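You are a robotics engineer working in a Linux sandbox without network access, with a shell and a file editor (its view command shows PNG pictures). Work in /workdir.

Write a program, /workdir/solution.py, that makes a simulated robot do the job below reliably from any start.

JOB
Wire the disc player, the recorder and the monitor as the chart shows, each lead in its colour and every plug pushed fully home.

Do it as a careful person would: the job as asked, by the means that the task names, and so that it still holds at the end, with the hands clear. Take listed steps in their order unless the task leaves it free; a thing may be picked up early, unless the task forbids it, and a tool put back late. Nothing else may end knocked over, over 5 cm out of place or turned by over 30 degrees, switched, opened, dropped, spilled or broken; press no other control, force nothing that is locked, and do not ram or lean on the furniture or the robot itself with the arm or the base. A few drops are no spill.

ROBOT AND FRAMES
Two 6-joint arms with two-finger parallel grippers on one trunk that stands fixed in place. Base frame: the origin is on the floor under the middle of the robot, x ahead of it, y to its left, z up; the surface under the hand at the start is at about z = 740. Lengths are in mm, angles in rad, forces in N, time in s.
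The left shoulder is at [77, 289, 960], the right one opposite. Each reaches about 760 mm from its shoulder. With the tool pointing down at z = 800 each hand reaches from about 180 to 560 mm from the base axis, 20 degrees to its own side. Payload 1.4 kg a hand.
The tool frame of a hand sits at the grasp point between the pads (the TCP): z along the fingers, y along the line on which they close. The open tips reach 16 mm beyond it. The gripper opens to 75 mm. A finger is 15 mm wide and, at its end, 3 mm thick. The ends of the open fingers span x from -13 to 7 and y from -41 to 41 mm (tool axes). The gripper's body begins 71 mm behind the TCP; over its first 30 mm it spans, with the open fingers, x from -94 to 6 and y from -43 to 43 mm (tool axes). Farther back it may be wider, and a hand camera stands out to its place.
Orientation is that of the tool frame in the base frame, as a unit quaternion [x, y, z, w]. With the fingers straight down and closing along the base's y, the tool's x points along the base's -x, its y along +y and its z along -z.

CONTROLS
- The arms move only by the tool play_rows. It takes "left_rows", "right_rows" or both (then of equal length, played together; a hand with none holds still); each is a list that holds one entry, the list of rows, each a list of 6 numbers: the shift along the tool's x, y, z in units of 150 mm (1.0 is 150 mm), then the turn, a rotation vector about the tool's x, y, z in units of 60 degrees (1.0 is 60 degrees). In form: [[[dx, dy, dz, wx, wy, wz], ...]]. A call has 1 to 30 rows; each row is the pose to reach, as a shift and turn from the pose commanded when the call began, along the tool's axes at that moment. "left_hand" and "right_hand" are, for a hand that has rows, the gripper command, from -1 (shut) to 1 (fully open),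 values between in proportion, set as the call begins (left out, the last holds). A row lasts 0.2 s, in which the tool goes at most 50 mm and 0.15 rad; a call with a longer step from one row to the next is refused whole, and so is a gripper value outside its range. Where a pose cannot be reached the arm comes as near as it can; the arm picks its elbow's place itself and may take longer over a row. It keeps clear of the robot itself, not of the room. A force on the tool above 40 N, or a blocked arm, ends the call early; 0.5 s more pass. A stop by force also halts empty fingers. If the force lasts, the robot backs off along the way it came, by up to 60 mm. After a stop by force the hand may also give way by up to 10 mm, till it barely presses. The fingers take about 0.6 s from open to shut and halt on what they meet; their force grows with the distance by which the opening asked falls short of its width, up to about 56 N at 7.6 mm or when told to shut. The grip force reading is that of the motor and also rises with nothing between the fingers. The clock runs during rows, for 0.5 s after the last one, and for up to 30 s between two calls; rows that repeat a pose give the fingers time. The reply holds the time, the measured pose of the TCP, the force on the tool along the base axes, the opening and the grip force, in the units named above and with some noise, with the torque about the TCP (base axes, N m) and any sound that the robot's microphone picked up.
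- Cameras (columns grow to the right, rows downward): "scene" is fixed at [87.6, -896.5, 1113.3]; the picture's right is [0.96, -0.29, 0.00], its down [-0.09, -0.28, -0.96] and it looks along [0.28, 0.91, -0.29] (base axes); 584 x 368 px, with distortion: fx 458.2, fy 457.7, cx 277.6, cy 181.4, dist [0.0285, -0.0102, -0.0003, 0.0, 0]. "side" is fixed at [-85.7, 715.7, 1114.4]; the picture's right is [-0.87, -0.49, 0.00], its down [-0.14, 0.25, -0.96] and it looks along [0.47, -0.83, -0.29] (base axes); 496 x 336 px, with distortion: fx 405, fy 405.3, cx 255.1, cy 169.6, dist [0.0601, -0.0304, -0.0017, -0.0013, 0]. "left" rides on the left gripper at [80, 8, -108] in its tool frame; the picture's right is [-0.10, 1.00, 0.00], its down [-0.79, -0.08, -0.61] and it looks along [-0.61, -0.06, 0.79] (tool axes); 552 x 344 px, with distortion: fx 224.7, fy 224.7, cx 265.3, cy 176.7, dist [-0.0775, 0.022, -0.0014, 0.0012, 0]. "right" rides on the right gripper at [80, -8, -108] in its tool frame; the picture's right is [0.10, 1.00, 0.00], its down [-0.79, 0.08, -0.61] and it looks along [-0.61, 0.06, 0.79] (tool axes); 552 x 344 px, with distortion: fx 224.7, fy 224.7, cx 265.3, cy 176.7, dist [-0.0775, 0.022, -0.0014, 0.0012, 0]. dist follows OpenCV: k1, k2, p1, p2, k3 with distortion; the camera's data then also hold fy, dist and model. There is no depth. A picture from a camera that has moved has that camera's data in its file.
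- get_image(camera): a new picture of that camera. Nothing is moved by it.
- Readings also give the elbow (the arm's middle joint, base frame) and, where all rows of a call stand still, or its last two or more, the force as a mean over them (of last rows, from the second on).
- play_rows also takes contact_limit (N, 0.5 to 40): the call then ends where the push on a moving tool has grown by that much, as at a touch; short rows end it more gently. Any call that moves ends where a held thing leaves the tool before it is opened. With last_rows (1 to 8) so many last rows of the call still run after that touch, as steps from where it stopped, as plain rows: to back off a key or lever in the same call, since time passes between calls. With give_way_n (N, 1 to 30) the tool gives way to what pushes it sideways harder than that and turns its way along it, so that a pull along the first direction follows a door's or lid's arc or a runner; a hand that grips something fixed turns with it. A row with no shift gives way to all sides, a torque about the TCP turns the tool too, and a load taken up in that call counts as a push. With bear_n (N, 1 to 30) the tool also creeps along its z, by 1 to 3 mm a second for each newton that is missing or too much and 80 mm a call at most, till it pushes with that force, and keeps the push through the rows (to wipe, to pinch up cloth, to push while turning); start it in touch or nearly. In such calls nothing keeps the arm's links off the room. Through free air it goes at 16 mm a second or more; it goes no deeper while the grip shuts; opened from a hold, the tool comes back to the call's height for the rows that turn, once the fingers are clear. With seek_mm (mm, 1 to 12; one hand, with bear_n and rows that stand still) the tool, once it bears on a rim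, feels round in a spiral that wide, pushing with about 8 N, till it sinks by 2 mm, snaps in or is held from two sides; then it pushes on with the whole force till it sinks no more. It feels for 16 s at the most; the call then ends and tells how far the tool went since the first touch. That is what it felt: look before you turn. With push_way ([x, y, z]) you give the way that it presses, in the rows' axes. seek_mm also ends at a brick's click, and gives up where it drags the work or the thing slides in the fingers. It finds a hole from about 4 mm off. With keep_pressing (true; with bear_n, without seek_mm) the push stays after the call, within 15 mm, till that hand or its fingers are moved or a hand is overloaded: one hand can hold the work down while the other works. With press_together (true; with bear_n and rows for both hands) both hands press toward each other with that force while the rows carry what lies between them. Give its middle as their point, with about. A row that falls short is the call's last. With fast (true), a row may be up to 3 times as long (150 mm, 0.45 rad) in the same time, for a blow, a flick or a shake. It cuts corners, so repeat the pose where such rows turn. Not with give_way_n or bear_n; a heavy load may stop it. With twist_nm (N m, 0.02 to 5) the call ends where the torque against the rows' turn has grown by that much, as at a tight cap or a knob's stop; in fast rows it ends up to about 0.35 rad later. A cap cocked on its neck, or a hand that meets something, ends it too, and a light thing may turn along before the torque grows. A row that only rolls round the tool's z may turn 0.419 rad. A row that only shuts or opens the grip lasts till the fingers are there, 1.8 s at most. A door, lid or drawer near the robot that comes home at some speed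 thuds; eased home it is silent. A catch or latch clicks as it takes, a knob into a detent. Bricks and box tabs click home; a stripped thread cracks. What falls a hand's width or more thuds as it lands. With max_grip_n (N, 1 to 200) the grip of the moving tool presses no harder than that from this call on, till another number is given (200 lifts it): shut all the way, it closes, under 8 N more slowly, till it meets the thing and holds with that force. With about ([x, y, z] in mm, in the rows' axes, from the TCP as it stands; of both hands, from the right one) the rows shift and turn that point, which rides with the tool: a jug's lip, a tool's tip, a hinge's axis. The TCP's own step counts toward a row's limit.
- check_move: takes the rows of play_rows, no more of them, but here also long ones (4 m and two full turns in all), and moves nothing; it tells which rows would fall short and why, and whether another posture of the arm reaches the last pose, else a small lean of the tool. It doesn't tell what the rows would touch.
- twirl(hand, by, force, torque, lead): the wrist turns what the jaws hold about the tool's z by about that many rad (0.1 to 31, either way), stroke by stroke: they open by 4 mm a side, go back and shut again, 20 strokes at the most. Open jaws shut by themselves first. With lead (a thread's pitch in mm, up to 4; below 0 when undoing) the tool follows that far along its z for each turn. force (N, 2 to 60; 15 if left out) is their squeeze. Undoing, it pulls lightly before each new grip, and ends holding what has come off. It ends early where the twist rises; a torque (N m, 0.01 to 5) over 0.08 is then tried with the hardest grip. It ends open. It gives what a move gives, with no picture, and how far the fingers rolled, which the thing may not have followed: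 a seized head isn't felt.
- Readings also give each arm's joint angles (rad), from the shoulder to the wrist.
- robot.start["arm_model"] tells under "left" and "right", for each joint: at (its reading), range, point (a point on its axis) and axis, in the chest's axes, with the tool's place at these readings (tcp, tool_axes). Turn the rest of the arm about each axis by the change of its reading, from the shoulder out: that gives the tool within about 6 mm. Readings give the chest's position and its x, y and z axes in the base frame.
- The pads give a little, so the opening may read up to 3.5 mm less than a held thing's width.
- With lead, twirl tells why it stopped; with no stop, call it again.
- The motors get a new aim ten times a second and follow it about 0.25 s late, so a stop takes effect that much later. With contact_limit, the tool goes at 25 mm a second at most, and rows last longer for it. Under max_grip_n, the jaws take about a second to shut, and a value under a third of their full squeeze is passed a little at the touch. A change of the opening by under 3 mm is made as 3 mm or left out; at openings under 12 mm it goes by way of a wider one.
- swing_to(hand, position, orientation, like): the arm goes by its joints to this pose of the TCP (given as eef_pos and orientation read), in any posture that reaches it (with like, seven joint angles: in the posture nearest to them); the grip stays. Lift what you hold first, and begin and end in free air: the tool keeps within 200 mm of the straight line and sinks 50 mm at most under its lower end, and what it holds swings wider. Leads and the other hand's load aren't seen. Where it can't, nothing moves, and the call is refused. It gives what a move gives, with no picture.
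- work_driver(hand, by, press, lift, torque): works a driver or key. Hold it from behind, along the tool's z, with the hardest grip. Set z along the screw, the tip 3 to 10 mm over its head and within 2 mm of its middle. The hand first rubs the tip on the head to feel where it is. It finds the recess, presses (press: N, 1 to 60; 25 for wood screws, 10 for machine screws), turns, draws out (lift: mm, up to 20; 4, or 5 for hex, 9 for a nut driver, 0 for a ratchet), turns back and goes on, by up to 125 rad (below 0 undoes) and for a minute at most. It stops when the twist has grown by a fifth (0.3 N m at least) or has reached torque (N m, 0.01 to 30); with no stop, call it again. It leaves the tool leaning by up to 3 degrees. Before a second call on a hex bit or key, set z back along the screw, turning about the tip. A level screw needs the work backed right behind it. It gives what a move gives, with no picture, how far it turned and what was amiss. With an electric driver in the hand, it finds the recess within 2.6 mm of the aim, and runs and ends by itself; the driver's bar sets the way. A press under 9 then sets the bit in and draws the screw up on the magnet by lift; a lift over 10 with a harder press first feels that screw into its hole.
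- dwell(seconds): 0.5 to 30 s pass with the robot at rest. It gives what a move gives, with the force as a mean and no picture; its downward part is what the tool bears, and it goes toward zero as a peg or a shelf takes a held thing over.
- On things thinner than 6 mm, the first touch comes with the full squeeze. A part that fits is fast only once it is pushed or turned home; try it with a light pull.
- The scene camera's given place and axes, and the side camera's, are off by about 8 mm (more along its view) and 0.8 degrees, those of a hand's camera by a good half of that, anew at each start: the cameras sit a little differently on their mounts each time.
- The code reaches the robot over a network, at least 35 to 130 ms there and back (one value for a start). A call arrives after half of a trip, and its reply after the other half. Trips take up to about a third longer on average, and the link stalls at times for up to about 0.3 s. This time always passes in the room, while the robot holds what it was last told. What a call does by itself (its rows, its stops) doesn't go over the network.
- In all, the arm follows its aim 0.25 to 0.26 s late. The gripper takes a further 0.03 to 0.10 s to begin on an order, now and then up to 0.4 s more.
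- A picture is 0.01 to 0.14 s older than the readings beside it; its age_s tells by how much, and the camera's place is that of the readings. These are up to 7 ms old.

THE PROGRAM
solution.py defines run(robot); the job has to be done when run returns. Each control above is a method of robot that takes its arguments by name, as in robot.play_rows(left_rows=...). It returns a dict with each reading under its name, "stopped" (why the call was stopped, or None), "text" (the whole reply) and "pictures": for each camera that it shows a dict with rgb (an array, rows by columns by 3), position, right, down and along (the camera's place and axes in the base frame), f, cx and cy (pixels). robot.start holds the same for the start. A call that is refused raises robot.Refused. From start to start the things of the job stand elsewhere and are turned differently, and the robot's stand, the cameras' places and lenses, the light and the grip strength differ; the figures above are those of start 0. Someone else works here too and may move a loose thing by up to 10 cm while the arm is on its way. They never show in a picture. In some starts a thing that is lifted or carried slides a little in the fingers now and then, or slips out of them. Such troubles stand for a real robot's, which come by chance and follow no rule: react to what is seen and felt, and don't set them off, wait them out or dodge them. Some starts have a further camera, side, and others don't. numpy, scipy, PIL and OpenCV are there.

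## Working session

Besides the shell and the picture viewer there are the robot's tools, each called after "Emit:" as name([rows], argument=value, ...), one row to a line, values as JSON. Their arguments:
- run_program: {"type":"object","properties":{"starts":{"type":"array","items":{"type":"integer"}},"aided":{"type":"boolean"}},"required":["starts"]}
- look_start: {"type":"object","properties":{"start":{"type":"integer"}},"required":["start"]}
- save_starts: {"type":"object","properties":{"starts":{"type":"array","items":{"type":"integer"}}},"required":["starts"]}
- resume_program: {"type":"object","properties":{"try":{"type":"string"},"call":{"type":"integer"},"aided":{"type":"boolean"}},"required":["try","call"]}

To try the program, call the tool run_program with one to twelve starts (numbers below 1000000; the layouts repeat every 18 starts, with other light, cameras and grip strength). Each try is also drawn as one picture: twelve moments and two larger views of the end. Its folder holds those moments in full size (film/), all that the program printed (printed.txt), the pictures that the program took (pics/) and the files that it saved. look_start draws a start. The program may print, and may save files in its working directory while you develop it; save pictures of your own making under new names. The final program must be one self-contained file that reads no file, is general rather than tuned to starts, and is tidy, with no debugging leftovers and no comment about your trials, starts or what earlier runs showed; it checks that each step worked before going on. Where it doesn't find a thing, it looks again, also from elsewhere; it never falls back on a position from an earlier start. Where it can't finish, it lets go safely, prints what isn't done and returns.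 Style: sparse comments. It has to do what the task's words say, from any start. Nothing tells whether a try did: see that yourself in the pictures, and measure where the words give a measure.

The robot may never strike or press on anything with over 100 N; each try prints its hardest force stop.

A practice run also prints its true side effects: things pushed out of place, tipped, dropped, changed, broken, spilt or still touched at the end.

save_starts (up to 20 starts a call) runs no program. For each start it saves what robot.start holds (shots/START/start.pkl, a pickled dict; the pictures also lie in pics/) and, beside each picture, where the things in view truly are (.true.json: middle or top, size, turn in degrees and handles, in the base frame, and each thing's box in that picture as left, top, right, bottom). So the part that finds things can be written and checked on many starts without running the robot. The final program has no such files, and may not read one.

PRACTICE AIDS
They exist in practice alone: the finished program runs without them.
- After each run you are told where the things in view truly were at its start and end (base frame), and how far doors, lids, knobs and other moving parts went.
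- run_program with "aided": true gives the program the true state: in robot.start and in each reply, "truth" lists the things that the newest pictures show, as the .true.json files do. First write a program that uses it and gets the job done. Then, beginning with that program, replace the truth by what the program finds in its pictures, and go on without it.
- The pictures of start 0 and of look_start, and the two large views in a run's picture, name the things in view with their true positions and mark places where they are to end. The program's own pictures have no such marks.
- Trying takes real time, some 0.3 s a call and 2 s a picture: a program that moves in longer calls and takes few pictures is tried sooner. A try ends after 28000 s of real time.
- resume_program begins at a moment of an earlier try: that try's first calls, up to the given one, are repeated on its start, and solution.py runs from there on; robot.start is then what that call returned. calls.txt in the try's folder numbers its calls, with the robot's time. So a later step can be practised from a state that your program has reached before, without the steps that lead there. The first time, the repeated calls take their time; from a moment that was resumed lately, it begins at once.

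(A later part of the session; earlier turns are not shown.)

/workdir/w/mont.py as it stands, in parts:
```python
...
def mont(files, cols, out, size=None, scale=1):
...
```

```bash
cd /workdir/w && cat plugs.py
```

```text
from core import *

# ---------------------------------------------------------------- the plugs

RADIUS, HALF_BODY = 6.5, 13.
TIP = {'yellow': 31., 'white': 31., 'red': 31., 'black': 27.}
TIP_SHOWS = {'yellow': -.5, 'white': -.5, 'red': -.5, 'black': 1.5}  # where its edge appears in a hand's picture
COLOURS = ('yellow', 'white', 'red', 'black')


class Plug:
    def __init__(self, colour, centre, yaw=0., worth=0., view=None):
        self.colour, self.centre, self.yaw, self.worth = colour, centre, (yaw + np.pi) % (2 * np.pi) - np.pi, worth
        self.view, self.cable = view, []

    def become(self, other):
        self.centre, self.yaw, self.view = other.centre, other.yaw, other.view
        self.cable = trace(self)

    def points(self, along, left=0., up=0.):
        return (self.centre + np.multiply.outer(along, ahead(self.yaw))
                + np.multiply.outer(left, ahead(self.yaw + np.pi / 2)) + np.multiply.outer(up, UP))


def strength(rgb, colour):
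    """A channel in which a plug of this colour stands out."""
    r, g, b = np.moveaxis(rgb, -1, 0)
    return {'yellow': (r + g) / 2 - b, 'red': r - (g + b) / 2,
            'white': np.minimum(r, b), 'black': -np.maximum(r, b)}[colour]


def rays(view):
    h, w = view.free.shape
    px = np.stack(np.meshgrid(np.arange(w), np.arange(h)), -1).reshape(-1, 1, 2).astype(np.float32)
    K = np.array([[view.f[0], 0, view.c[0]], [0, view.f[1], view.c[1]], [0, 0, 1]])
    xy = cv2.undistortPoints(px, K, view.dist).reshape(h, w, 2)
    return np.dstack([xy, np.ones((h, w))]) @ view.R.T


def colour_maps(view):
    """How much each pixel looks like each colour of lead, judged against the blue of the table."""
    log = np.log(cv2.GaussianBlur(view.rgb, (0, 0), .7) + 8)
    warm = log[..., 0] - log[..., 2]
    below = (rays(view)[..., 2] < -.3) & (view.free > 0)
    if below.sum() < 500:
        below = view.free > 0
    blue = below & (warm < np.percentile(warm[below], 15) + .12)
    weight = cv2.blur(blue.astype(np.float32), (91, 91))[..., None]
    table = (cv2.blur(log * blue[..., None], (91, 91)) + .02 * np.median(log[blue], 0)) / (weight + .02)
    r, g, b = np.moveaxis(log - table, -1, 0)

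    def above(x, level, soft):
        return np.clip((x - level) / soft + .5, 0, 1).astype(np.float32)

    return {'yellow': above(g - b, .65, .4) * above(g, -.8, .3) * above(g - r, -.75, .2),
            'red': above(r - g, .62, .4),
            'white': above(r - b, .3, .15) * above(b, -.45, .2) * above(r, .12, .25) * above(b - g, -.5, .2),
            'black': above(r - b, .1, .2) * above(-b, .68, .3) * above(-r, .2, .2),
            'table': above(b - r, -.3, .15) * above(b, -.9, .3) * above(-r, -.45, .2)}


def plug_outline(eye, centre, axis):
    """Points on the outline of a plug's body and sleeve, and the outward direction at each."""
    sight = unit(centre - eye)
    n = unit(np.cross(axis, sight))
    m = np.cross(n, axis)
    m *= -np.sign((m @ sight) * (axis @ sight) + 1e-9)
    spots = []
    for side in (n, -n):
        spots += [(axis * s + side * RADIUS, side) for s in (-10, -6, -2, 2, 6, 10)]
        for angle in (.15, .45, .75):
            out = m * np.cos(angle) + side * np.sin(angle)
            spots.append((axis * HALF_BODY + out * RADIUS, out + axis * .5))
        for angle in (.9, 1.1):
            out = -m * np.cos(angle) + side * np.sin(angle)
            spots.append((-axis * HALF_BODY + out * RADIUS, out - axis * .5))
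        spots += [(axis * s + side * (3 + (s + 25) * .11), side) for s in (-24, -22)]
    X, out = map(np.array, zip(*spots))
    return centre + X, out


def fit_plug(view, colour, centre, yaw):
    """Fit a lying plug to its outline. Gives its centre, its heading and the share of the outline that fits."""
    def outline(x):
        return plug_outline(view.p, centre + [x[0], x[1], 0], ahead(yaw + x[2]))

    channel = cv2.GaussianBlur(strength(view.rgb, colour), (0, 0), .6)
    x, spread = np.zeros(3), np.array([5, 5, .2])
    for reach in (3., 2., 1.2):
        X, out = outline(x)
        p = view.pixels(X)
        normal = unit(view.pixels(X + out) - p)
        scale = view.f[0] / ((centre - view.p) @ view.R[:, 2])
        s = np.arange(-1, 1.01, .04) * (max(reach * scale, 1.5) + 1)
        at = (p[:, None] + normal[:, None] * s[:, None]).astype(np.float32)
        line = cv2.remap(channel, at, None, cv2.INTER_LINEAR)
        k = max(int(round(1 / (s[1] - s[0]))), 1)
        drop = line[:, :-2 * k] - line[:, 2 * k:]
        best = drop.argmax(1)
        near = abs(np.arange(drop.shape[1]) - best[:, None]) <= 2 * k
        top = np.maximum(drop - .7 * drop.max(1, keepdims=True), 0) * near + 1e-9
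        edge = p + normal * (top @ s[k:-k] / top.sum(1))[:, None]
        seen = cv2.remap(view.free, at[:, 25:26], None, cv2.INTER_LINEAR)[:, 0] > .5
        weight = np.clip(drop.max(1) / max(.6 * np.median(drop.max(1)), 8), 0, 1) * seen

        def misfit(x):
            r = ((view.pixels(outline(x)[0]) - edge) * normal).sum(1) * weight
            c = max(.3 * reach * scale, .5)
            return np.r_[np.sign(r) * c * np.sqrt(np.log1p((r / c) ** 2)) / .4, x / spread]

        fit = least_squares(misfit, x + 1e-3, method='lm', x_scale=spread, max_nfev=60)
        x = fit.x
    r = abs(fit.fun[:len(weight)]) * .4
    good = (weight > .5) & (r < weight * max(.7 * scale, .6))
    return centre + [x[0], x[1], 0], yaw + x[2], good.sum() / max(seen.sum(), .7 * len(seen))


def tail(view, colour, centre, yaw):
    """From 0 to 1: how unbroken the body's colour runs on behind a plug."""
    X = Plug(colour, centre, yaw).points(np.arange(6., -31, -1)[None], np.array([-1.5, 0, 1.5, -11, 11])[:, None])
    level, free = view.sample(X, strength(view.rgb, colour))
    ground = np.percentile(level[3:], 30)
    own = np.clip((level[:3].max(0) - ground) / max(np.median(level[:3, :13]) - ground, 5), 0, 1)
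    own = np.where(free[1] > .5, own, .7)[20:]
    return (own.min() + own.mean()) / 2


def lying_plugs(view, world, colours, near=None, reach=450., heading=None):
    """The plugs on the table, within reach of a point and roughly of one heading if these are given."""
    maps, z, found = view.maps, world.table + RADIUS, []
    c = view.p if near is None else near
    X = np.stack(np.broadcast_arrays(*np.meshgrid(c[0] + np.arange(-reach, reach, 1.5),
                                                  c[1] + np.arange(-reach, reach, 1.5)), z), -1)
    room = (world.clearance(X) > 6) & (np.linalg.norm(X - view.p, axis=-1) < 2.4 * (view.p[2] - z))
    inner = np.array([(s, t) for s in (-11, -5, 0, 5, 10) for t in (-4, 0, 4)] + [(s, 0) for s in range(-30, -15, 2)])
    outer = np.array([(s, t) for s in (-8, 0, 8) for t in (-10, 10)]
                     + [(-30, -7), (-30, 7), (22, 0), (25, 0), (28, 0), (33, 0)])
    ring = np.array([ahead(a) * r for a in np.arange(0, 6.2, .3) for r in (22, 32)])
    flanks = np.array([[(s, side * t) for s in range(-20, 21, 5) for t in range(14, 40, 4)] for side in (-1, 1)])
    shifts = np.array([(s, t) for s in range(-15, 16, 3) for t in range(-8, 9, 2)])
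    yaws = np.radians(np.arange(-180, 180, 7.5)) if heading is None else heading + np.radians(np.arange(-35, 36, 5))
    A = np.array([[ahead(y), ahead(y + np.pi / 2)] for y in yaws])
    for colour in colours:
        seen = maps[colour] * view.free
        crossed = np.maximum(seen, .6 * view.free * np.max([maps[other] for other in COLOURS], 0))
        layer = view.sample(X, seen)[0] * room
        mass = cv2.GaussianBlur(layer, (0, 0), 3.5)
        peaks = np.argwhere((mass == cv2.dilate(mass, np.ones((5, 5)))) & (mass > .45) & (cv2.blur(layer, (31, 31)) < .55))
        tries = []
        for j, i in sorted(peaks, key=lambda k: -mass[tuple(k)])[:40]:
            table, free = view.sample(X[j, i] + ring[None], maps['table'])
            if (table * free).sum() < .4 * free.sum():
                continue
            centres = X[j, i] + shifts @ A
            inside, outside = (view.sample((centres[:, :, None] + (k @ A)[:, None]).reshape(-1, len(k), 3), m)[0].mean(1)
                               for k, m in ((inner, crossed), (outer, seen)))
            scores, centres = inside - outside, centres.reshape(-1, 3)
            while scores.max() > .55:
                k = scores.argmax()
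                beside = centres[k] + flanks @ A[k // len(shifts)]
                table = view.sample(beside, np.maximum(maps['table'], 1 - view.free))[0]
                if np.maximum(table, world.clearance(beside) < 6).mean(1).min() > .25:
                    tries.append((scores[k], centres[k], yaws[k // len(shifts)]))
                scores[np.linalg.norm(centres - centres[k], axis=1) < 10] = 0
        fits = []
        for score, centre, yaw in sorted(tries, key=lambda t: -t[0]):
            if any(np.linalg.norm(centre - plug.centre) < 8 for plug in fits):
                continue
            *fitted, quality = fit_plug(view, colour, centre, yaw)
            if quality > .5:
                centre, yaw = fitted
            if heading is None and tail(view, colour, centre, yaw + np.pi) > max(tail(view, colour, centre, yaw) + .05, .5):
                centre, yaw, quality = fit_plug(view, colour, centre, yaw + np.pi)
            steep = (view.p[2] - z) / np.linalg.norm(centre - view.p)
            fits.append(Plug(colour, centre, yaw, quality * score ** 3 * steep, view))
        kept = []
        for plug in sorted(fits, key=lambda p: -p.worth):
            if all(np.linalg.norm(plug.centre - k.points(np.arange(-15, 16, 5)), axis=1).min() > 9 for k in kept):
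                kept.append(plug)
        found += kept
    return found


def merged(plugs):
    """One entry for each plug from several pictures, the best seen first."""
    out = []
    for plug in sorted(plugs, key=lambda p: -p.worth):
        same = [p for p in out if p.colour == plug.colour and np.linalg.norm(p.centre - plug.centre) < 20
                and (p.view is not plug.view or min(p.worth, plug.worth) < .25)]
        if same:
            min(same, key=lambda p: np.linalg.norm(p.centre - plug.centre)).worth += plug.worth
        else:
            out.append(plug)
    return sorted(out, key=lambda p: -p.worth)


def pairings(plugs, count):
    """The ways to take so many pairs from the plugs."""
    if count == 0:
        yield []
    for i, j in itertools.combinations(range(len(plugs) * bool(count)), 2):
        for rest in pairings(plugs[i + 1:j] + plugs[j + 1:], count - 1):
            yield [[plugs[i], plugs[j]]] + rest


def unlike_ends(a, b):
    """How little two plugs look like the ends of one lead that lies in a U."""
    return (min(abs(np.linalg.norm(a.centre - b.centre) - 80) / 40, 3) + .5 * (1 - np.cos(a.yaw - b.yaw))
            + 4 / (1 + 5 * a.worth) + 4 / (1 + 5 * b.worth))


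def fouling(plug, views, colours):
    """The area of other cables that all the near views show where the fingertips will grip."""
    along, left = (k.reshape(1, -1) for k in np.meshgrid(np.arange(-11., 12), np.r_[-16:-7, 8:17]))
    X = plug.points(along, left, np.array([[-4.5], [0], [4]]))
    seen = [np.max([view.sample(X, view.maps[colour] * view.free)[0] * (abs(left) > 11 * (colour == plug.colour))
                    for colour in colours], 0) for view in views]
    return (np.min(seen, 0) > .5).sum(1).max()


def clutter(spot, view):
    """From 0 to 1: how surely the picture shows another cable near this spot."""
    if view is None:
        return 0.
    X = spot.points(*np.meshgrid(np.arange(-20., 21, 2), np.arange(-20., 21, 2)), -4.)
    return min(sum(view.sample(X, view.maps[c] * view.free)[0].sum() for c in COLOURS if c != spot.colour) / 30, 1)


def trace(plug):
    """The cable behind a lying plug, as places to grip 5 mm apart."""
    if plug.view is None:
        return []
    ridge = cv2.morphologyEx(strength(plug.view.rgb, plug.colour), cv2.MORPH_TOPHAT, np.ones((11, 11))) * plug.view.free
    sleeve = plug.points(np.arange(-32., -23)[None], np.arange(-3., 4)[:, None])
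    level = max(plug.view.sample(sleeve, ridge)[0].max(0).mean(), 10)
    ridge = np.clip((ridge / level - .2) / .55, 0, 1)
    spot, yaw, found = plug.points(-26.), plug.yaw, []
    bends = np.linspace(-.45, .45, 19)
    for _ in range(38):
        yaws = yaw + bends[:, None, None] + bends[::3, None] * np.arange(5) * .6
        arcs = spot - 5 * np.cumsum(np.stack([np.cos(yaws), np.sin(yaws), 0 * yaws], -1), -2)
        seen = plug.view.sample(arcs.reshape(-1, 5, 3) - UP * 4, ridge)[0].reshape(yaws.shape)
        score = (seen @ [.3, .25, .2, .15, .1]).max(1) - .5 * bends ** 2
        if score.max() < .35:
            break
        yaw += bends[score.argmax()]
        spot = spot - 5 * ahead(yaw)
        found.append(Plug(plug.colour, spot, yaw))
    return found


def covered(plug, other):
    """From 0 to 1: how clearly the other's cable breaks the colour of this one where they cross."""
    def path(end):
        return [Plug(end.colour, centre, end.yaw) for centre in end.points(np.arange(10, -27, -5))] + end.cable

    def gap(end, spots, k):
        X = np.hstack([spot.points(np.arange(2., -3, -1)[None], np.arange(-2, 2.1, .5)[:, None], -2.) for spot in spots])
        rgb = end.view.sample(X)[0][:, max(5 * k - 25, 0):5 * k + 30]
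        change = np.linalg.norm(np.log((rgb + 20) / (np.median(rgb[3:6], (0, 1)) + 20)), axis=-1).min(0)
        return change[max(len(change) // 2 - 12, 0):][:25].max()

    if plug.view is None or other.view is None or plug.colour == other.colour:
        return 0.
    a, b, best = path(plug), path(other), 0.
    apart = np.linalg.norm(np.array([s.centre for s in a])[:, None] - [s.centre for s in b], axis=-1)
    while apart.min() < 6:
        i, j = np.unravel_index(apart.argmin(), apart.shape)
        best = max(best, (gap(plug, a, i) - gap(other, b, j) - .2) / .3)
        apart[max(i - 4, 0):i + 5] = 99
    return min(best, 1.)


def crowding(plug, points):
    """From 0 to 1: how surely one of the points lies where the fingertips would grip."""
    along, left = (abs((points - plug.centre) @ ahead(plug.yaw + a)) for a in (0, np.pi / 2))
    return np.clip((20 - np.maximum(along + 5, left).min(initial=99)) / 5, 0, 1)


def within(loop, point):
    """From 0 to 1: how surely the point lies within the loop."""
    return np.clip(.5 + cv2.pointPolygonTest(loop[:, :2].astype(np.float32), point[:2].tolist(), True) / 50, 0, 1)


def trail(plug, spot, shift):
    """Where a spot on the cable and its plug come to lie when the spot is drawn along the table."""
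    first = rod = plug.centre - spot.centre
    for _ in range(10):
        rod = unit(rod - shift / 10) * np.linalg.norm(first)
    swing = np.arctan2(np.cross(first, rod)[2], first @ rod)
    return (Plug(plug.colour, spot.centre + shift, spot.yaw + swing),
            Plug(plug.colour, spot.centre + shift + rod, plug.yaw + swing))


def free_shifts(view, world, plug, obstacles):
    """Ways from the plug to where shut fingers come down clear of cables and these points, the best first."""
    steps = np.arange(-60, 61, 2.)
    along, across = np.meshgrid(steps, steps)
    shifts = along[..., None] * ahead(plug.yaw) + across[..., None] * ahead(plug.yaw + np.pi / 2)
    busy = np.zeros(along.shape)
    for height in np.arange(8, 46, 3):
        X = plug.centre + shifts + UP * height
        behind = view.p + (X - view.p) * (view.p[2] - plug.centre[2]) / (view.p[2] - X[..., 2:])
        s, t = ((behind - plug.centre) @ ahead(plug.yaw + a) for a in (0, np.pi / 2))
        table, free = view.sample(X, view.maps['table'])
        own = (abs(t) < 10 + .2 * np.maximum(-s - 25, 0)) & (s < 37)
        busy = np.maximum(busy, (1 - table) * (free > .99) * ~own * (world.clearance(behind) > 8))
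    busy = busy > .65
    for point in obstacles:
        busy |= np.linalg.norm((plug.centre + shifts - point)[..., :2], axis=-1) < 5
    gap = 2 * np.minimum(cv2.distanceTransform(np.uint8(~busy), cv2.DIST_L2, 3), 50)
    cost = (np.hypot(along, across) + .3 * along + 12 * np.maximum(12 - gap, 0)
            + 5 * np.maximum(min(world.clearance(plug.centre), 40) - world.clearance(plug.centre + shifts), 0))
    return shifts.reshape(-1, 3)[cost.ravel().argsort()]


def tip_error(view, mount, tip, axis):
    """How far the tip of a held plug lies from where it is believed, across the line of sight; None if unclear."""
    sight = unit(tip - mount[0])
    up = unit(axis - sight * (axis @ sight))
    s = np.arange(-14, 12, .25)
    X = tip + s[:, None, None] * up + np.linspace(-3, 3, 7)[:, None] * np.cross(up, sight)
    table = cv2.remap(view.maps['table'], view.pixels(X, mount).astype(np.float32), None, cv2.INTER_LINEAR).mean(1)
    edges = np.array([table[k:k + 10].mean() - table[k - 16:k].mean() for k in range(16, len(s) - 10)])
    return (s[edges.argmax() + 16], up) if edges.max() > .55 else None
```

View /workdir/runs/062_start221/film.png

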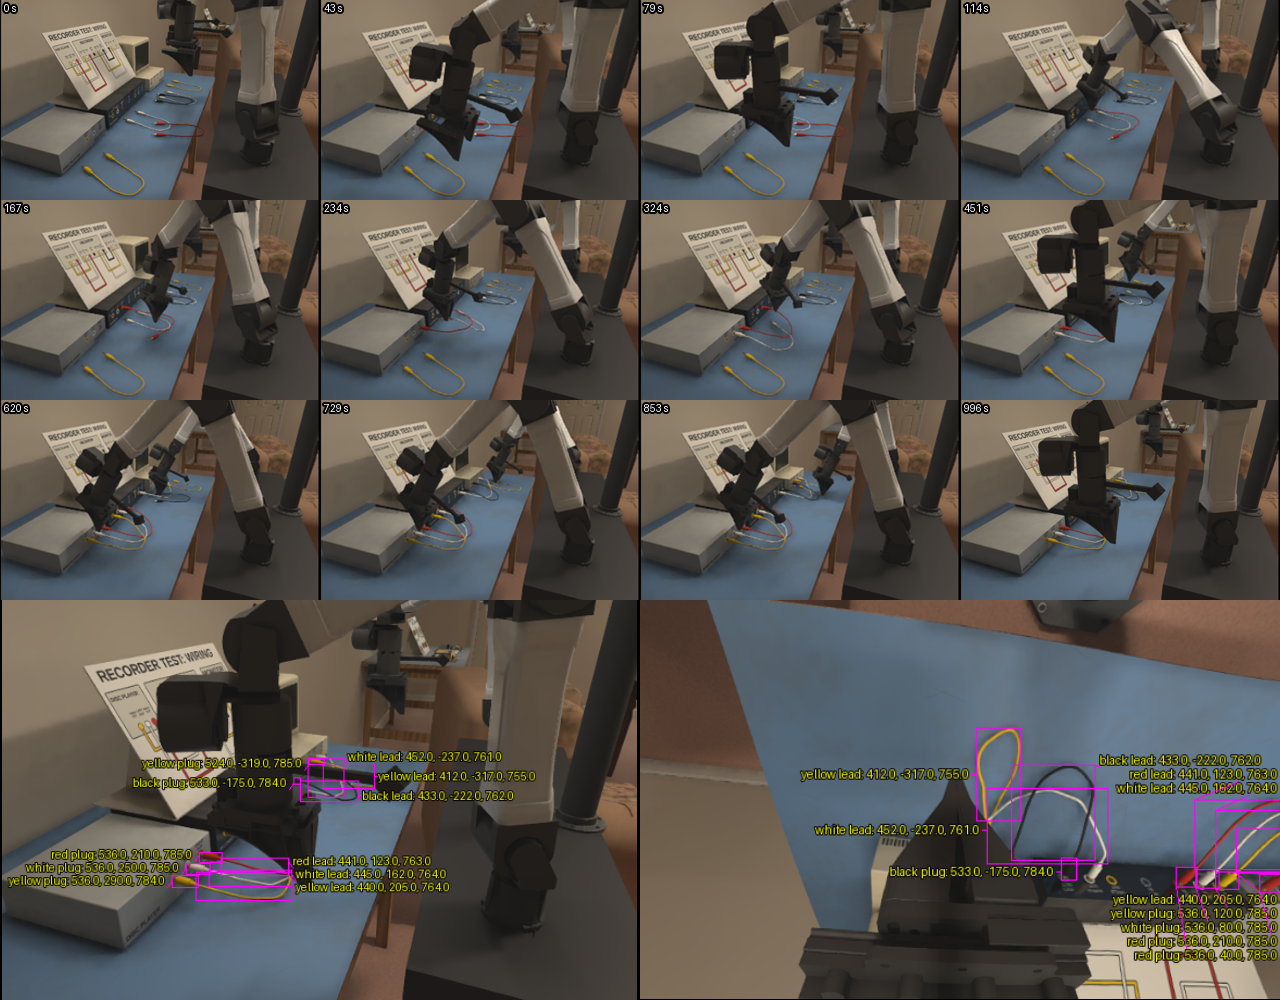

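```bash
cd /workdir/w && ls ../runs/062_start221/pics | grep png | tr '\n' ' '; echo; cat mont.py; cat sg.py; grep -n "get_image" ../runs/062_start221/calls.txt | tail -45
```

```text
000_left.png 000_right.png 000_scene.png 000_side.png 004_left.png 007_left.png 010_left.png 013_right.png 016_right.png 018_right.png 021_right.png 023_right.png 027_right.png 032_left.png 035_left.png 038_left.png 041_left.png 044_left.png 049_left.png 059_left.png 061_left.png 064_left.png 081_left.png 083_left.png 101_left.png 104_left.png 107_left.png 117_left.png 120_left.png 122_left.png 137_left.png 139_left.png 143_left.png 155_left.png 157_left.png 159_left.png 173_left.png 176_left.png 187_left.png 190_left.png 200_left.png 202_left.png 219_left.png 222_left.png 225_left.png 231_left.png 233_left.png 236_left.png 253_right.png 256_right.png 259_right.png 264_right.png 266_right.png 270_right.png 278_right.png 280_right.png 282_right.png 298_right.png 301_right.png 304_right.png 312_right.png 314_right.png 316_right.png 330_left.png 332_left.png 336_left.png 347_left.png 349_left.png 351_left.png 373_left.png 375_left.png 378_left.png 384_left.png 386_left.png 388_left.png 404_right.png 406_right.png 409_right.png 417_right.png 419_right.png 421_right.png 440_right.png 442_right.png 446_right.png 452_right.png 455_right.png 457_right.png 471_right.png 473_right.png 476_right.png 487_right.png 489_right.png 491_right.png 508_right.png 510_right.png 514_right.png 519_right.png 521_right.png 525_right.png 532_right.png 542_right.png 554_right.png 556_right.png 558_right.png 561_left.png 563_left.png 565_left.png 567_right.png 569_right.png 572_right.png 575_left.png 577_left.png 579_left.png 581_right.png 583_right.png 585_right.png 588_left.png 590_left.png 592_left.png 595_right.png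 605_right.png 607_right.png 609_right.png 612_left.png 614_left.png 616_left.png 
import cv2, numpy as np, sys
def mont(files, cols, out, size=None, scale=1):
    ims=[]
    for f in files:
        im=cv2.imread(f) if isinstance(f,str) else f
        if im is None: im=np.zeros((100,100,3),np.uint8)
        if scale!=1: im=cv2.resize(im,None,fx=scale,fy=scale,interpolation=cv2.INTER_CUBIC)
        ims.append(im)
    H=max(i.shape[0] for i in ims); W=max(i.shape[1] for i in ims)
    rows=(len(ims)+cols-1)//cols
    M=np.zeros((rows*H,cols*W,3),np.uint8)
    for k,i in enumerate(ims):
        M[k//cols*H:k//cols*H+i.shape[0],k%cols*W:k%cols*W+i.shape[1]]=i
    cv2.imwrite(out,M)
if __name__=='__main__':
    mont(sys.argv[4:],int(sys.argv[2]),sys.argv[1],scale=float(sys.argv[3]))
import sys,re,glob
d=sorted(glob.glob('/workdir/runs/%s*'%sys.argv[1]),key=len)[0]
for a,b in zip(map(int,sys.argv[2::2]),map(int,sys.argv[3::2])):
  n=0;out=[]
  for l in open(d+'/dbg.txt').read().split('\n'):
    m=re.match(r'\[(\d+) ',l) or re.match(r' *TEXT (\d+)',l)
    if m: n=int(m[1])
    if a<=n<=b and not l.startswith('SNAP') and 'heard: snap' not in l:
        l=re.sub(r' +',' ',l).replace('[ ','[').replace(' ]',']').replace('np.float64','')
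        if 'TEXT' in l: l=l[:80]
        m=re.search(r'push (\S+) (\S+) (\S+) \[(.*)\] ?(SNAP)?',l)
        if m:
            w='%s%s%s:%s%s'%(m[1],'/%.0f'%float(m[2]) if float(m[2]) else '',' n%s'%m[3] if float(m[3]) else '',m[4].replace(' ',','),' SNAP' if m[5] else '')
            if out and ' push ' in out[-1]: out[-1]+=' | '+w
            else: out.append('[%d] push '%n+w)
        else: out.append(re.sub(r'(\d\.\d\d)\d+',r'\1',l)[:220])
  print('\n'.join(out));print()
391:391 666.8 s get_image
393:393 672.6 s get_image
397:397 677.4 s get_image
403:403 688.0 s get_image
405:405 690.9 s get_image
407:407 692.5 s get_image
421:421 719.1 s get_image
423:423 723.4 s get_image
426:426 726.8 s get_image
436:436 742.0 s get_image
438:438 744.8 s get_image
440:440 746.5 s get_image
456:456 776.2 s get_image
458:458 782.2 s get_image
462:462 787.5 s get_image
467:467 796.3 s get_image
469:469 802.4 s get_image
473:473 807.2 s get_image
479:479 819.0 s get_image
489:489 842.8 s get_image
500:500 864.9 s get_image
502:502 868.2 s get_image
504:504 871.6 s get_image
507:507 880.9 s get_image
509:509 884.9 s get_image
511:511 888.2 s get_image
513:513 891.3 s get_image
515:515 894.9 s get_image
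517:517 898.7 s get_image
520:520 907.9 s get_image
522:522 911.9 s get_image
524:524 915.2 s get_image
526:526 919.1 s get_image
528:528 922.4 s get_image
530:530 926.2 s get_image
533:533 936.6 s get_image
535:535 940.6 s get_image
537:537 944.4 s get_image
539:539 947.7 s get_image
549:549 968.8 s get_image
551:551 972.3 s get_image
553:553 976.1 s get_image
556:556 986.4 s get_image
558:558 990.4 s get_image
560:560 993.6 s get_image
```

```bash
cd /workdir/w && cat > mm.py <<'E'
import sys,cv2,numpy as np
from mont import mont
run=sys.argv[1]; x0,y0,x1,y1=map(int,sys.argv[2].split(',')); cols=int(sys.argv[3]); sc=float(sys.argv[4])
ims=[]
for n in sys.argv[5:]:
    import glob
    f=glob.glob('/workdir/runs/%s/pics/%03d_*.png'%(run,int(n)))[0]
    im=cv2.imread(f)[y0:y1,x0:x1][::-1,::-1].copy()
    im=cv2.resize(im,None,fx=sc,fy=sc,interpolation=cv2.INTER_CUBIC)
    cv2.putText(im,n,(5,18),0,.6,(0,255,0),2)
    ims.append(im)
mont(ims,cols,'a.png')
E
python3 mm.py 062_start221 80,0,480,300 3 1.1 440 471 473 476 487 508 510 514 519 521 525 532 542 581 595
```

```text
(no output)
```

View /workdir/w/a.png

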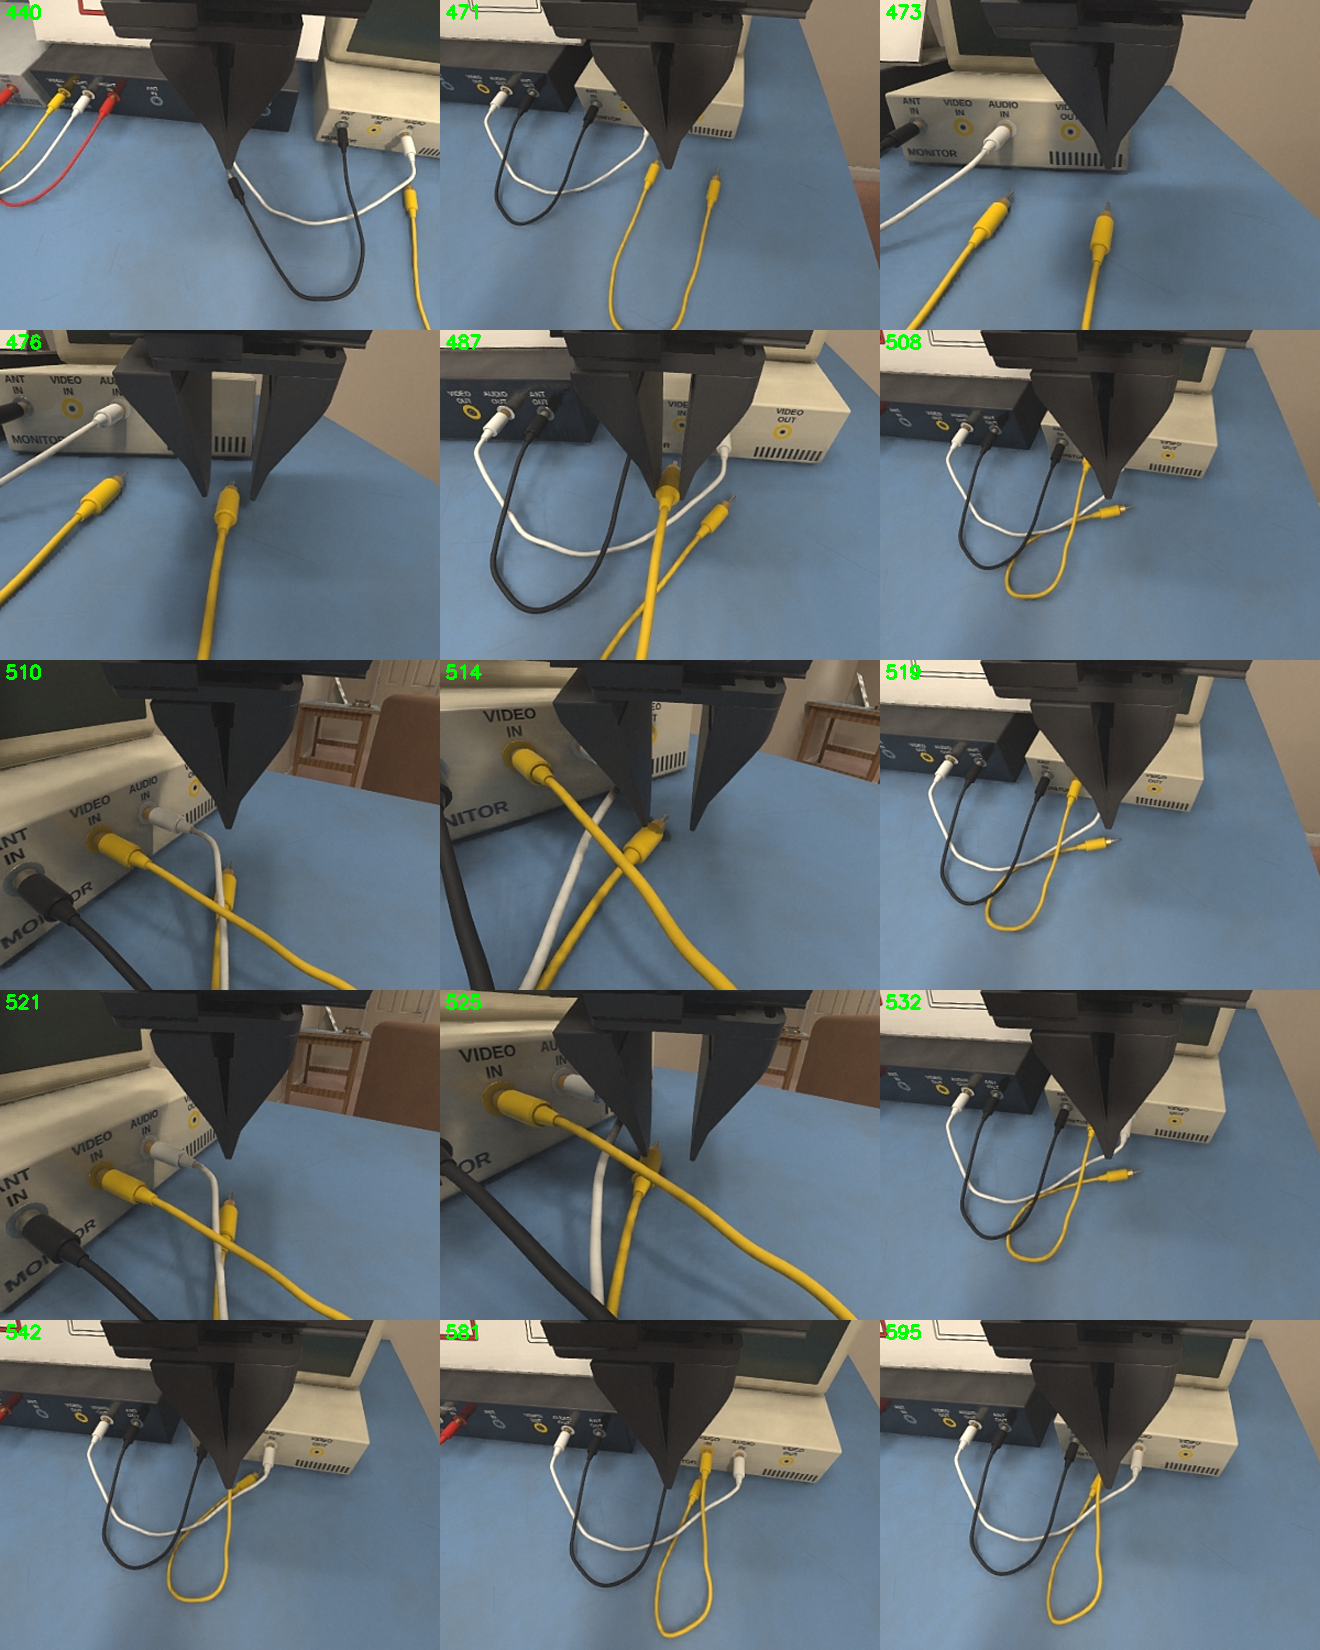

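```bash
cd /workdir/w && sed -n 1,330p core.py
```

```text
"""Wires the disc player, the recorder and the monitor.

The hand cameras find the panels by their print, which also calibrates the arms, and the plugs by colour and outline.
Each plug is lifted, lined up, and rocked in under a growing push till it is heard to snap home.
"""
import contextlib
import itertools

import cv2
import numpy as np
from scipy.optimize import least_squares
from scipy.spatial.transform import Rotation

UP = np.array([0., 0., 1.])
JOINTS = [0, 1, 3, 4, 5, 6]


# ---------------------------------------------------------------- geometry

def turn(w):
    return cv2.Rodrigues(np.asarray(w, float))[0]


def turn_of(R):
    return Rotation.from_matrix(R).as_rotvec()


def unit(v):
    return v / np.linalg.norm(v, axis=-1, keepdims=True)


def ahead(yaw):
    return np.array([np.cos(yaw), np.sin(yaw), 0.])


def tool_axes(yaw, pitch):
    """Fingers down, swung by pitch toward the heading yaw."""
    return turn([0, 0, yaw]) @ turn([0, -pitch, 0]) @ np.diag([-1., 1., -1.])


class View:
    """A picture with its lens, the camera's pose and the mask of what the fingers leave free."""

    def __init__(self, pic):
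        self.rgb = pic['rgb'].astype(np.float32)
        self.f = np.array([pic['f'], pic.get('fy', pic['f'])])
        self.c = np.array([pic['cx'], pic['cy']])
        self.dist = np.array(pic.get('dist', np.zeros(5)), float)
        self.p = np.array(pic['position'], float)
        self.R = Rotation.from_matrix(np.array([pic['right'], pic['down'], pic['along']]).T).as_matrix()
        self.free = np.ones(self.rgb.shape[:2], np.float32)

    def pixels(self, X, pose=None):
        p, R = pose or (self.p, self.R)
        X = (X - p) @ R
        depth = np.maximum(X[..., 2], .4 * np.hypot(X[..., 0], X[..., 1]) + 1e-6)
        x, y = X[..., 0] / depth, X[..., 1] / depth
        k1, k2, p1, p2, k3 = self.dist
        r2 = x * x + y * y
        d = 1 + r2 * (k1 + r2 * (k2 + r2 * k3))
        return np.stack([x * d + 2 * p1 * x * y + p2 * (r2 + 2 * x * x),
                         y * d + 2 * p2 * x * y + p1 * (r2 + 2 * y * y)], -1) * self.f + self.c

    def sample(self, X, image=None):
        at = self.pixels(X).astype(np.float32)
        return (cv2.remap(self.rgb if image is None else image, at, None, cv2.INTER_LINEAR),
                cv2.remap(self.free, at, None, cv2.INTER_LINEAR))


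# ---------------------------------------------------------------- the front panels

INK = {'yellow': (205, 165, 35), 'white': (205, 205, 205), 'red': (185, 40, 35), 'black': (115, 130, 142)}
WORD_WIDTH = {'VIDEO': 24.5, 'AUDIO': 25.5, 'LEFT': 19.5, 'RIGHT': 24.5, 'ANT': 16.3, 'IN': 7.6, 'OUT': 16.5}
SOCKET_HEIGHT = 45.
DOTS = 2.


class Panel:
    """A drawing of a front panel: u runs right and v up from its first socket, in mm."""

    def __init__(self, name, face, ink, span, title, vent, sockets):
        self.name, self.span, self.sockets = name, span, sockets
        self.corner = np.array([span[0] - 10, 50])
        s = 8
        image = np.empty((100 * s, (span[1] - span[0] + 20) * s, 3), np.float32)
        image[:] = face

        def at(u, v):
            return int((u - self.corner[0]) * s), int((self.corner[1] - v) * s)

        def write(text, u, v, width, height):
            m = np.zeros((160, 110 * len(text)), np.uint8)
            x = w = 0
            for word in text.split():
                cv2.putText(m, word, (x + w + 18, 120), cv2.FONT_HERSHEY_SIMPLEX, 4, 255, 17)
                x, y, w, h = cv2.boundingRect(m)
            m = cv2.resize(m[y:y + h, x:x + w], (int(width * s), int(height * s)), interpolation=cv2.INTER_AREA)
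            x, y = at(u - width / 2, v + height / 2)
            part = image[y:y + m.shape[0], x:x + m.shape[1]]
            part += m[..., None] / 255 * (ink - part)

        self.marks = []
        for label, (u, colour) in sockets.items():
            hole = 3.1 if colour == 'black' else 2.1
            for r, shade in ((9, INK[colour]), (5, face), (hole + .8, (100, 102, 105)), (hole, (25, 25, 28))):
                cv2.circle(image, at(u, 0), int(r * s), shade, -1)
            for word, v in zip(label.split(), (22.5, 13.9)):
                write(word, u, v, WORD_WIDTH[word], 5.6)
            self.marks += [(u, 0, 11, 10.5), (u, 18, 14, 8)]
        u, v, width, height = title
        write(name, u, v, width, height)
        self.marks += [(u + k * width / 4, v, width / 4 + 2, 6) for k in (-1, 1)]
        if vent:
            for u in vent[0] + 6 * np.arange(12) - 33:
                cv2.rectangle(image, at(u - 1.2, vent[1] + 7), at(u + 1.2, vent[1] - 7), (30, 30, 30), -1)
            self.marks += [(vent[0] + k * 27, vent[1], 13, 9) for k in (-1, 1)]
        self.image = cv2.resize(image, None, fx=DOTS / s, fy=DOTS / s, interpolation=cv2.INTER_AREA)

    def cut(self, mark, blur):
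        """The drawing around a mark, and the (u, v) of its first pixel."""
        u, v, a, b = mark
        x, y = int((u - a - self.corner[0]) * DOTS), int((self.corner[1] - v - b) * DOTS)
        part = self.image[y - 6:y + int(2 * b * DOTS) + 6, x - 6:x + int(2 * a * DOTS) + 6]
        part = cv2.GaussianBlur(part, (0, 0), blur[0] * DOTS, sigmaY=blur[1] * DOTS)[6:-6, 6:-6]
        return part, self.corner + np.array([x + .5, -y - .5]) / DOTS


PANELS = [
    Panel('DISC PLAYER', (130, 134, 140), (35, 35, 38), (-120, 114), (-78.9, -28.3, 76, 8.2), (73.7, -28.7),
          {'VIDEO OUT': (0, 'yellow'), 'LEFT OUT': (40, 'white'), 'RIGHT OUT': (80, 'red')}),
    Panel('RECORDER', (32, 38, 48), (190, 190, 190), (-33, 333), (4.4, -26.6, 55, 7.4), None,
          {'VIDEO IN': (0, 'yellow'), 'LEFT IN': (40, 'white'), 'RIGHT IN': (80, 'red'), 'ANT IN': (145, 'black'),
           'VIDEO OUT': (210, 'yellow'), 'AUDIO OUT': (250, 'white'), 'ANT OUT': (295, 'black')}),
    Panel('MONITOR', (175, 165, 140), (40, 38, 35), (-24, 191), (5.7, -28.6, 48, 7.4), (154, -28.7),
          {'ANT IN': (0, 'black'), 'VIDEO IN': (42, 'yellow'), 'AUDIO IN': (82, 'white'), 'VIDEO OUT': (140, 'yellow')}),
]


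def on_panel(place, u, v):
    x, y, yaw, z = place
    u, v = np.broadcast_arrays(u, v)
    return np.stack([x + u * np.sin(yaw), y - u * np.cos(yaw), z + v], -1)


def likeness(image, free, pattern, least=.55):
    """Normalised colour correlation over the free pixels only."""
    def corr(a, b):
        return cv2.matchTemplate(np.ascontiguousarray(a), np.ascontiguousarray(b), cv2.TM_CCORR)

    one = np.ones(pattern.shape[:2], np.float32)
    n = np.maximum(corr(free, one), 1e-3)
    image, pattern = image - image.mean((0, 1)), pattern - pattern.mean((0, 1))
    seen = image * free[..., None]
    both, a, b = corr(seen, pattern), corr((seen * image).sum(2), one), corr(free, (pattern ** 2).sum(2))
    for k in range(3):
        sa, sb = corr(seen[..., k], one), corr(free, pattern[..., k])
        both, a, b = both - sa * sb / n, a - sa * sa / n, b - sb * sb / n
    return np.where(n > least * one.size, both / np.sqrt(np.maximum(a, n) * np.maximum(b, n)), -1)


def match_marks(view, d, place, margin):
    """Rings and print of panel d, found near where place puts them: (d, u, v, pixel, score)."""
    found, m = [], int(margin * DOTS)
    for mark in PANELS[d].marks:
        u, v = mark[:2]
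        px = view.pixels(on_panel(place, u + np.array([0, 1, 0]), v + np.array([0, 0, 1])))
        scale = np.linalg.norm(px[1:] - px[0], axis=1)
        if scale.min() < .3 or (px[0] < 0).any() or (px[0] > view.free.shape[::-1]).any():
            continue
        pattern, first = PANELS[d].cut(mark, .7 / scale)
        h, w = pattern.shape[:2]
        image, free = view.sample(on_panel(place, *np.meshgrid(first[0] + np.arange(-m, w + m) / DOTS,
                                                               first[1] - np.arange(-m, h + m) / DOTS)))
        if free.mean() < .2:
            continue
        score = likeness(image, free, pattern)
        j, i = np.unravel_index(score.argmax(), score.shape)
        if not (0 < min(i, j) and max(i, j) < 2 * m) or score[j, i] < .7 or score[j - 1:j + 2, i - 1:i + 2].min() < 0:
            continue
        di, dj = ((a - c) / 2 / min(a - 2 * b + c, -1e-9) for a, b, c in (score[j, i - 1:i + 2], score[j - 1:j + 2, i]))
        pixel = view.pixels(on_panel(place, u + (i + di - m) / DOTS, v - (j + dj - m) / DOTS))
        found.append((d, u, v, pixel, score[j, i]))
    return found


def socket_candidates(view, d, z):
    """The best-looking spots for each socket of panel d anywhere in the picture: (score, u, point)."""
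    U, V = np.meshgrid(np.arange(-450., 450), np.arange(90., -90, -1))
    best = {}
    for x in (465, 510, 560, 615):
        k = (x - view.p[0]) / (520 - view.p[0])
        place = (x, view.p[1], 0, view.p[2] + (z - view.p[2]) * k)
        image, free = view.sample(on_panel(place, U, V))
        for u, _ in PANELS[d].sockets.values():
            pattern = cv2.resize(PANELS[d].cut((u, 7.5, 14, 18.5), (1, 1.2))[0], None, fx=1 / DOTS, fy=1 / DOTS)
            score = cv2.matchTemplate(image, pattern, cv2.TM_CCOEFF_NORMED)
            score *= cv2.erode(free, np.ones((15, 15)))[26:26 + score.shape[0], 14:14 + score.shape[1]]
            for _ in range(2):
                j, i = np.unravel_index(score.argmax(), score.shape)
                best.setdefault(u, []).append((score[j, i], u, on_panel(place, U[j, i] + 13.5, V[j, i] - 25.5)))
                score[max(j - 12, 0):j + 12, max(i - 12, 0):i + 12] = 0
    out = []
    for spots in best.values():
        kept = []
        for spot in sorted(spots, key=lambda s: -s[0]):
            if spot[0] > .55 and all(np.linalg.norm(view.pixels(spot[2]) - view.pixels(k[2])) > 6 for k in kept):
                kept.append(spot)
        out += kept[:2]
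    return out


# ---------------------------------------------------------------- the fingers in the hand's picture

# Tool frame, y counted from the pad's face: the outer edge on the camera's side, and the pad's far edge.
FINGER_BACK = np.array([(9, 2.55, 8.8), (9, 6.7, -14.2), (9, 12.2, -27.2), (9, 18.5, -42.2), (9, 22.3, -52.2),
                        (9, 22.6, -59.2)])
FINGER_FRONT = np.array([(-9.5, 0, 7.8), (-17.7, 0, -2.2), (-29.7, .5, -17.2), (-43.4, 1.5, -32.2)])
FINGER_TIP = np.array([9, 1, 12.4])


def finger_points(points, side, width):
    return (points + [0, width / 2, 0]) * [1, side, 1]


def fit_mount(views, mount):
    """The camera's true pose on the hand, from the outline of the fingers in (view, opening) pairs."""
    def pose(x):
        return mount[0] + x[:3], mount[1] @ turn(x[3:] / 100)

    outlines = []
    for view, width in views:
        spots = []
        for side in (-1, 1):
            for line, out in ((FINGER_BACK, side), (FINGER_FRONT, -side))[:1 + (width > 50)]:
                line = finger_points(line, side, width)
                spots += [(a + (b - a) * t, b - a, (0, out, 0)) for a, b in zip(line, line[1:])
                          for t in (.1, .3, .5, .7, .9)]
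            spots += [(finger_points(FINGER_TIP, side, width), (0, 1, 0), (0, 0, 1))] * 4
        outlines.append((view, cv2.GaussianBlur(view.rgb, (0, 0), .7).max(2), *map(np.array, zip(*spots))))
    x = np.zeros(6)
    for reach in (20, 14, 9, 6, 4, 3, 2):
        edges = []
        for view, grey, X, along, out in outlines:
            p = view.pixels(X, pose(x))
            normal = unit(view.pixels(X + unit(along), pose(x)) - p)[:, ::-1] * [1, -1]
            normal *= np.sign(((view.pixels(X + out, pose(x)) - p) * normal).sum(1))[:, None]
            s = np.arange(-reach - 1, reach + 1.01, .25)
            line = cv2.remap(grey, (p[:, None] + normal[:, None] * s[:, None]).astype(np.float32), None, cv2.INTER_LINEAR)
            rise, inside = line[:, 8:] - line[:, :-8], line[:, :-8]
            k = (rise / (inside + 5) / (1 + np.maximum(inside - 60, 0) / 10)).argmax(1)
            rise = rise * (abs(np.arange(rise.shape[1]) - k[:, None]) < 8)
            top = np.maximum(rise - .7 * rise.max(1, keepdims=True), 0) + 1e-9
            edges.append((view, X, normal, p + normal * (top @ s[4:-4] / top.sum(1))[:, None],
                          np.clip(rise.max(1) / 25, 0, 1)))

        def misfit(x):
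            r = np.concatenate([((v.pixels(X, pose(x)) - e) * n).sum(1) * w for v, X, n, e, w in edges])
            c = .25 * reach
            return np.r_[np.sign(r) * c * np.sqrt(np.log1p((r / c) ** 2)) / .5, x / [4, 4, 4, .5, .5, .5]]

        fit = least_squares(misfit, x, method='lm', diff_step=None)
        x = fit.x
    weight = np.concatenate([e[4] for e in edges])
    return pose(x), np.average(abs(fit.fun[:-6]) < 1.2 * weight, weights=weight)


def finger_mask(view, mount, width):
    mask = np.zeros(view.free.shape, np.uint8)

    def fill(points):
        cv2.fillConvexPoly(mask, cv2.convexHull(np.round(view.pixels(points, mount)).astype(np.int32)), 1)

    back = np.vstack([FINGER_TIP, FINGER_BACK, (9, 23, -72)])
    front = np.array([(0, 0, 12.4), (-9, 0, 8.8), (-27, 0, -14.2), (-39, 0, -27.2), (-52, 0, -42.2), (-65, 0, -52.2),
                      (-80, 0, -59.2), (-90, 0, -72)])
    for side in (-1, 1):
        for k in range(len(back) - 1):
            fill(finger_points(np.vstack([back[k:k + 2], back[k:k + 2] * [1, 0, 1], front[k:k + 2]]), side, width))
    fill(np.array([(x, y, z) for x in (9, -90) for y in (-50, 50) for z in (-62, -105)]))
    return 1 - cv2.dilate(mask, np.ones((3, 3))).astype(np.float32)


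# ---------------------------------------------------------------- one arm

STIFFNESS = np.array([80., 80, 80, 10, 10, 10])  # N m a radian
BENDING = np.array([.0022, .0008, .0005, .005, .005, .005])  # radians a N m that the readings don't show
HAND = np.array([(x, y, z) for x in (-94, 6) for y in (-43, 43) for z in (-71, -101)]
                + [(x, y, -108) for x in (60, 100) for y in (-35, 35)] + [(9, -35, -45), (9, 35, -45)])
STAND = np.array([180, 440, 890])  # the corner of the robot's own stand


class Arm:
    """Kinematics and joint-level control of one arm through the rows of play_rows."""

    def __init__(self, robot, side):
        self.robot, self.side, self.sign = robot, side, 1 if side == 'left' else -1
        start, model = robot.start, robot.start['arm_model'][side]
        chest, axes = np.array(start['chest position']), np.array(start['chest axes']).T
        self.zero, self.limits = np.array(model['at'])[JOINTS], np.array(model['range'])[JOINTS]
        self.points = np.array(model['point'])[JOINTS] @ axes.T + chest
        self.axes = unit(np.array(model['axis'])[JOINTS] @ axes.T)
        self.home = axes @ model['tcp'] + chest, Rotation.from_matrix(axes @ np.array(model['tool_axes']).T).as_matrix()
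        self.q, self.play = self.zero.copy(), np.zeros(6)
        self.order = self.q.copy()
        self.lag = np.array([[[-1., -1, -1, -1, -1, -1], [1, 1, 1, 1, 1, 1]],
                             [[-1, -1.2, -1.6, -1, -.7, -1], [1, 1, 1, 1, 1, 1]]])  # fast and slow, each way
        self.mounts, self.mount, self.other = [], None, None
        self.snapped = False
        self.read(start)

    def chain(self, q):
        """The tool's pose, and each joint's point and axis."""
        R, t, points, axes = np.eye(3), np.zeros(3), [], []
        for point, axis, angle in zip(self.points, self.axes, q - self.zero):
            points.append(R @ point + t)
            axes.append(R @ axis)
            R = R @ turn(axis * angle)
            t = points[-1] - R @ point
        return R @ self.home[0] + t, R @ self.home[1], np.array(points), np.array(axes)

    def jacobian(self, q, point=np.zeros(3)):
        p, R, points, axes = self.chain(q)
        return np.vstack([np.cross(axes, p + R @ point - points).T, axes.T])

    def solve(self, p, R, q, model=None):
        """The joint angles that come nearest to the pose, with the elbow kept bent."""
        low, high = np.minimum(self.limits[:, 0] + [0, 0, .35, 0, 0, 0], q), self.limits[:, 1]
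        for _ in range(15):
            p1, R1 = (model or self.chain)(q)[:2]
            J = self.jacobian(q) * np.repeat([1, 200], 3)[:, None]
```

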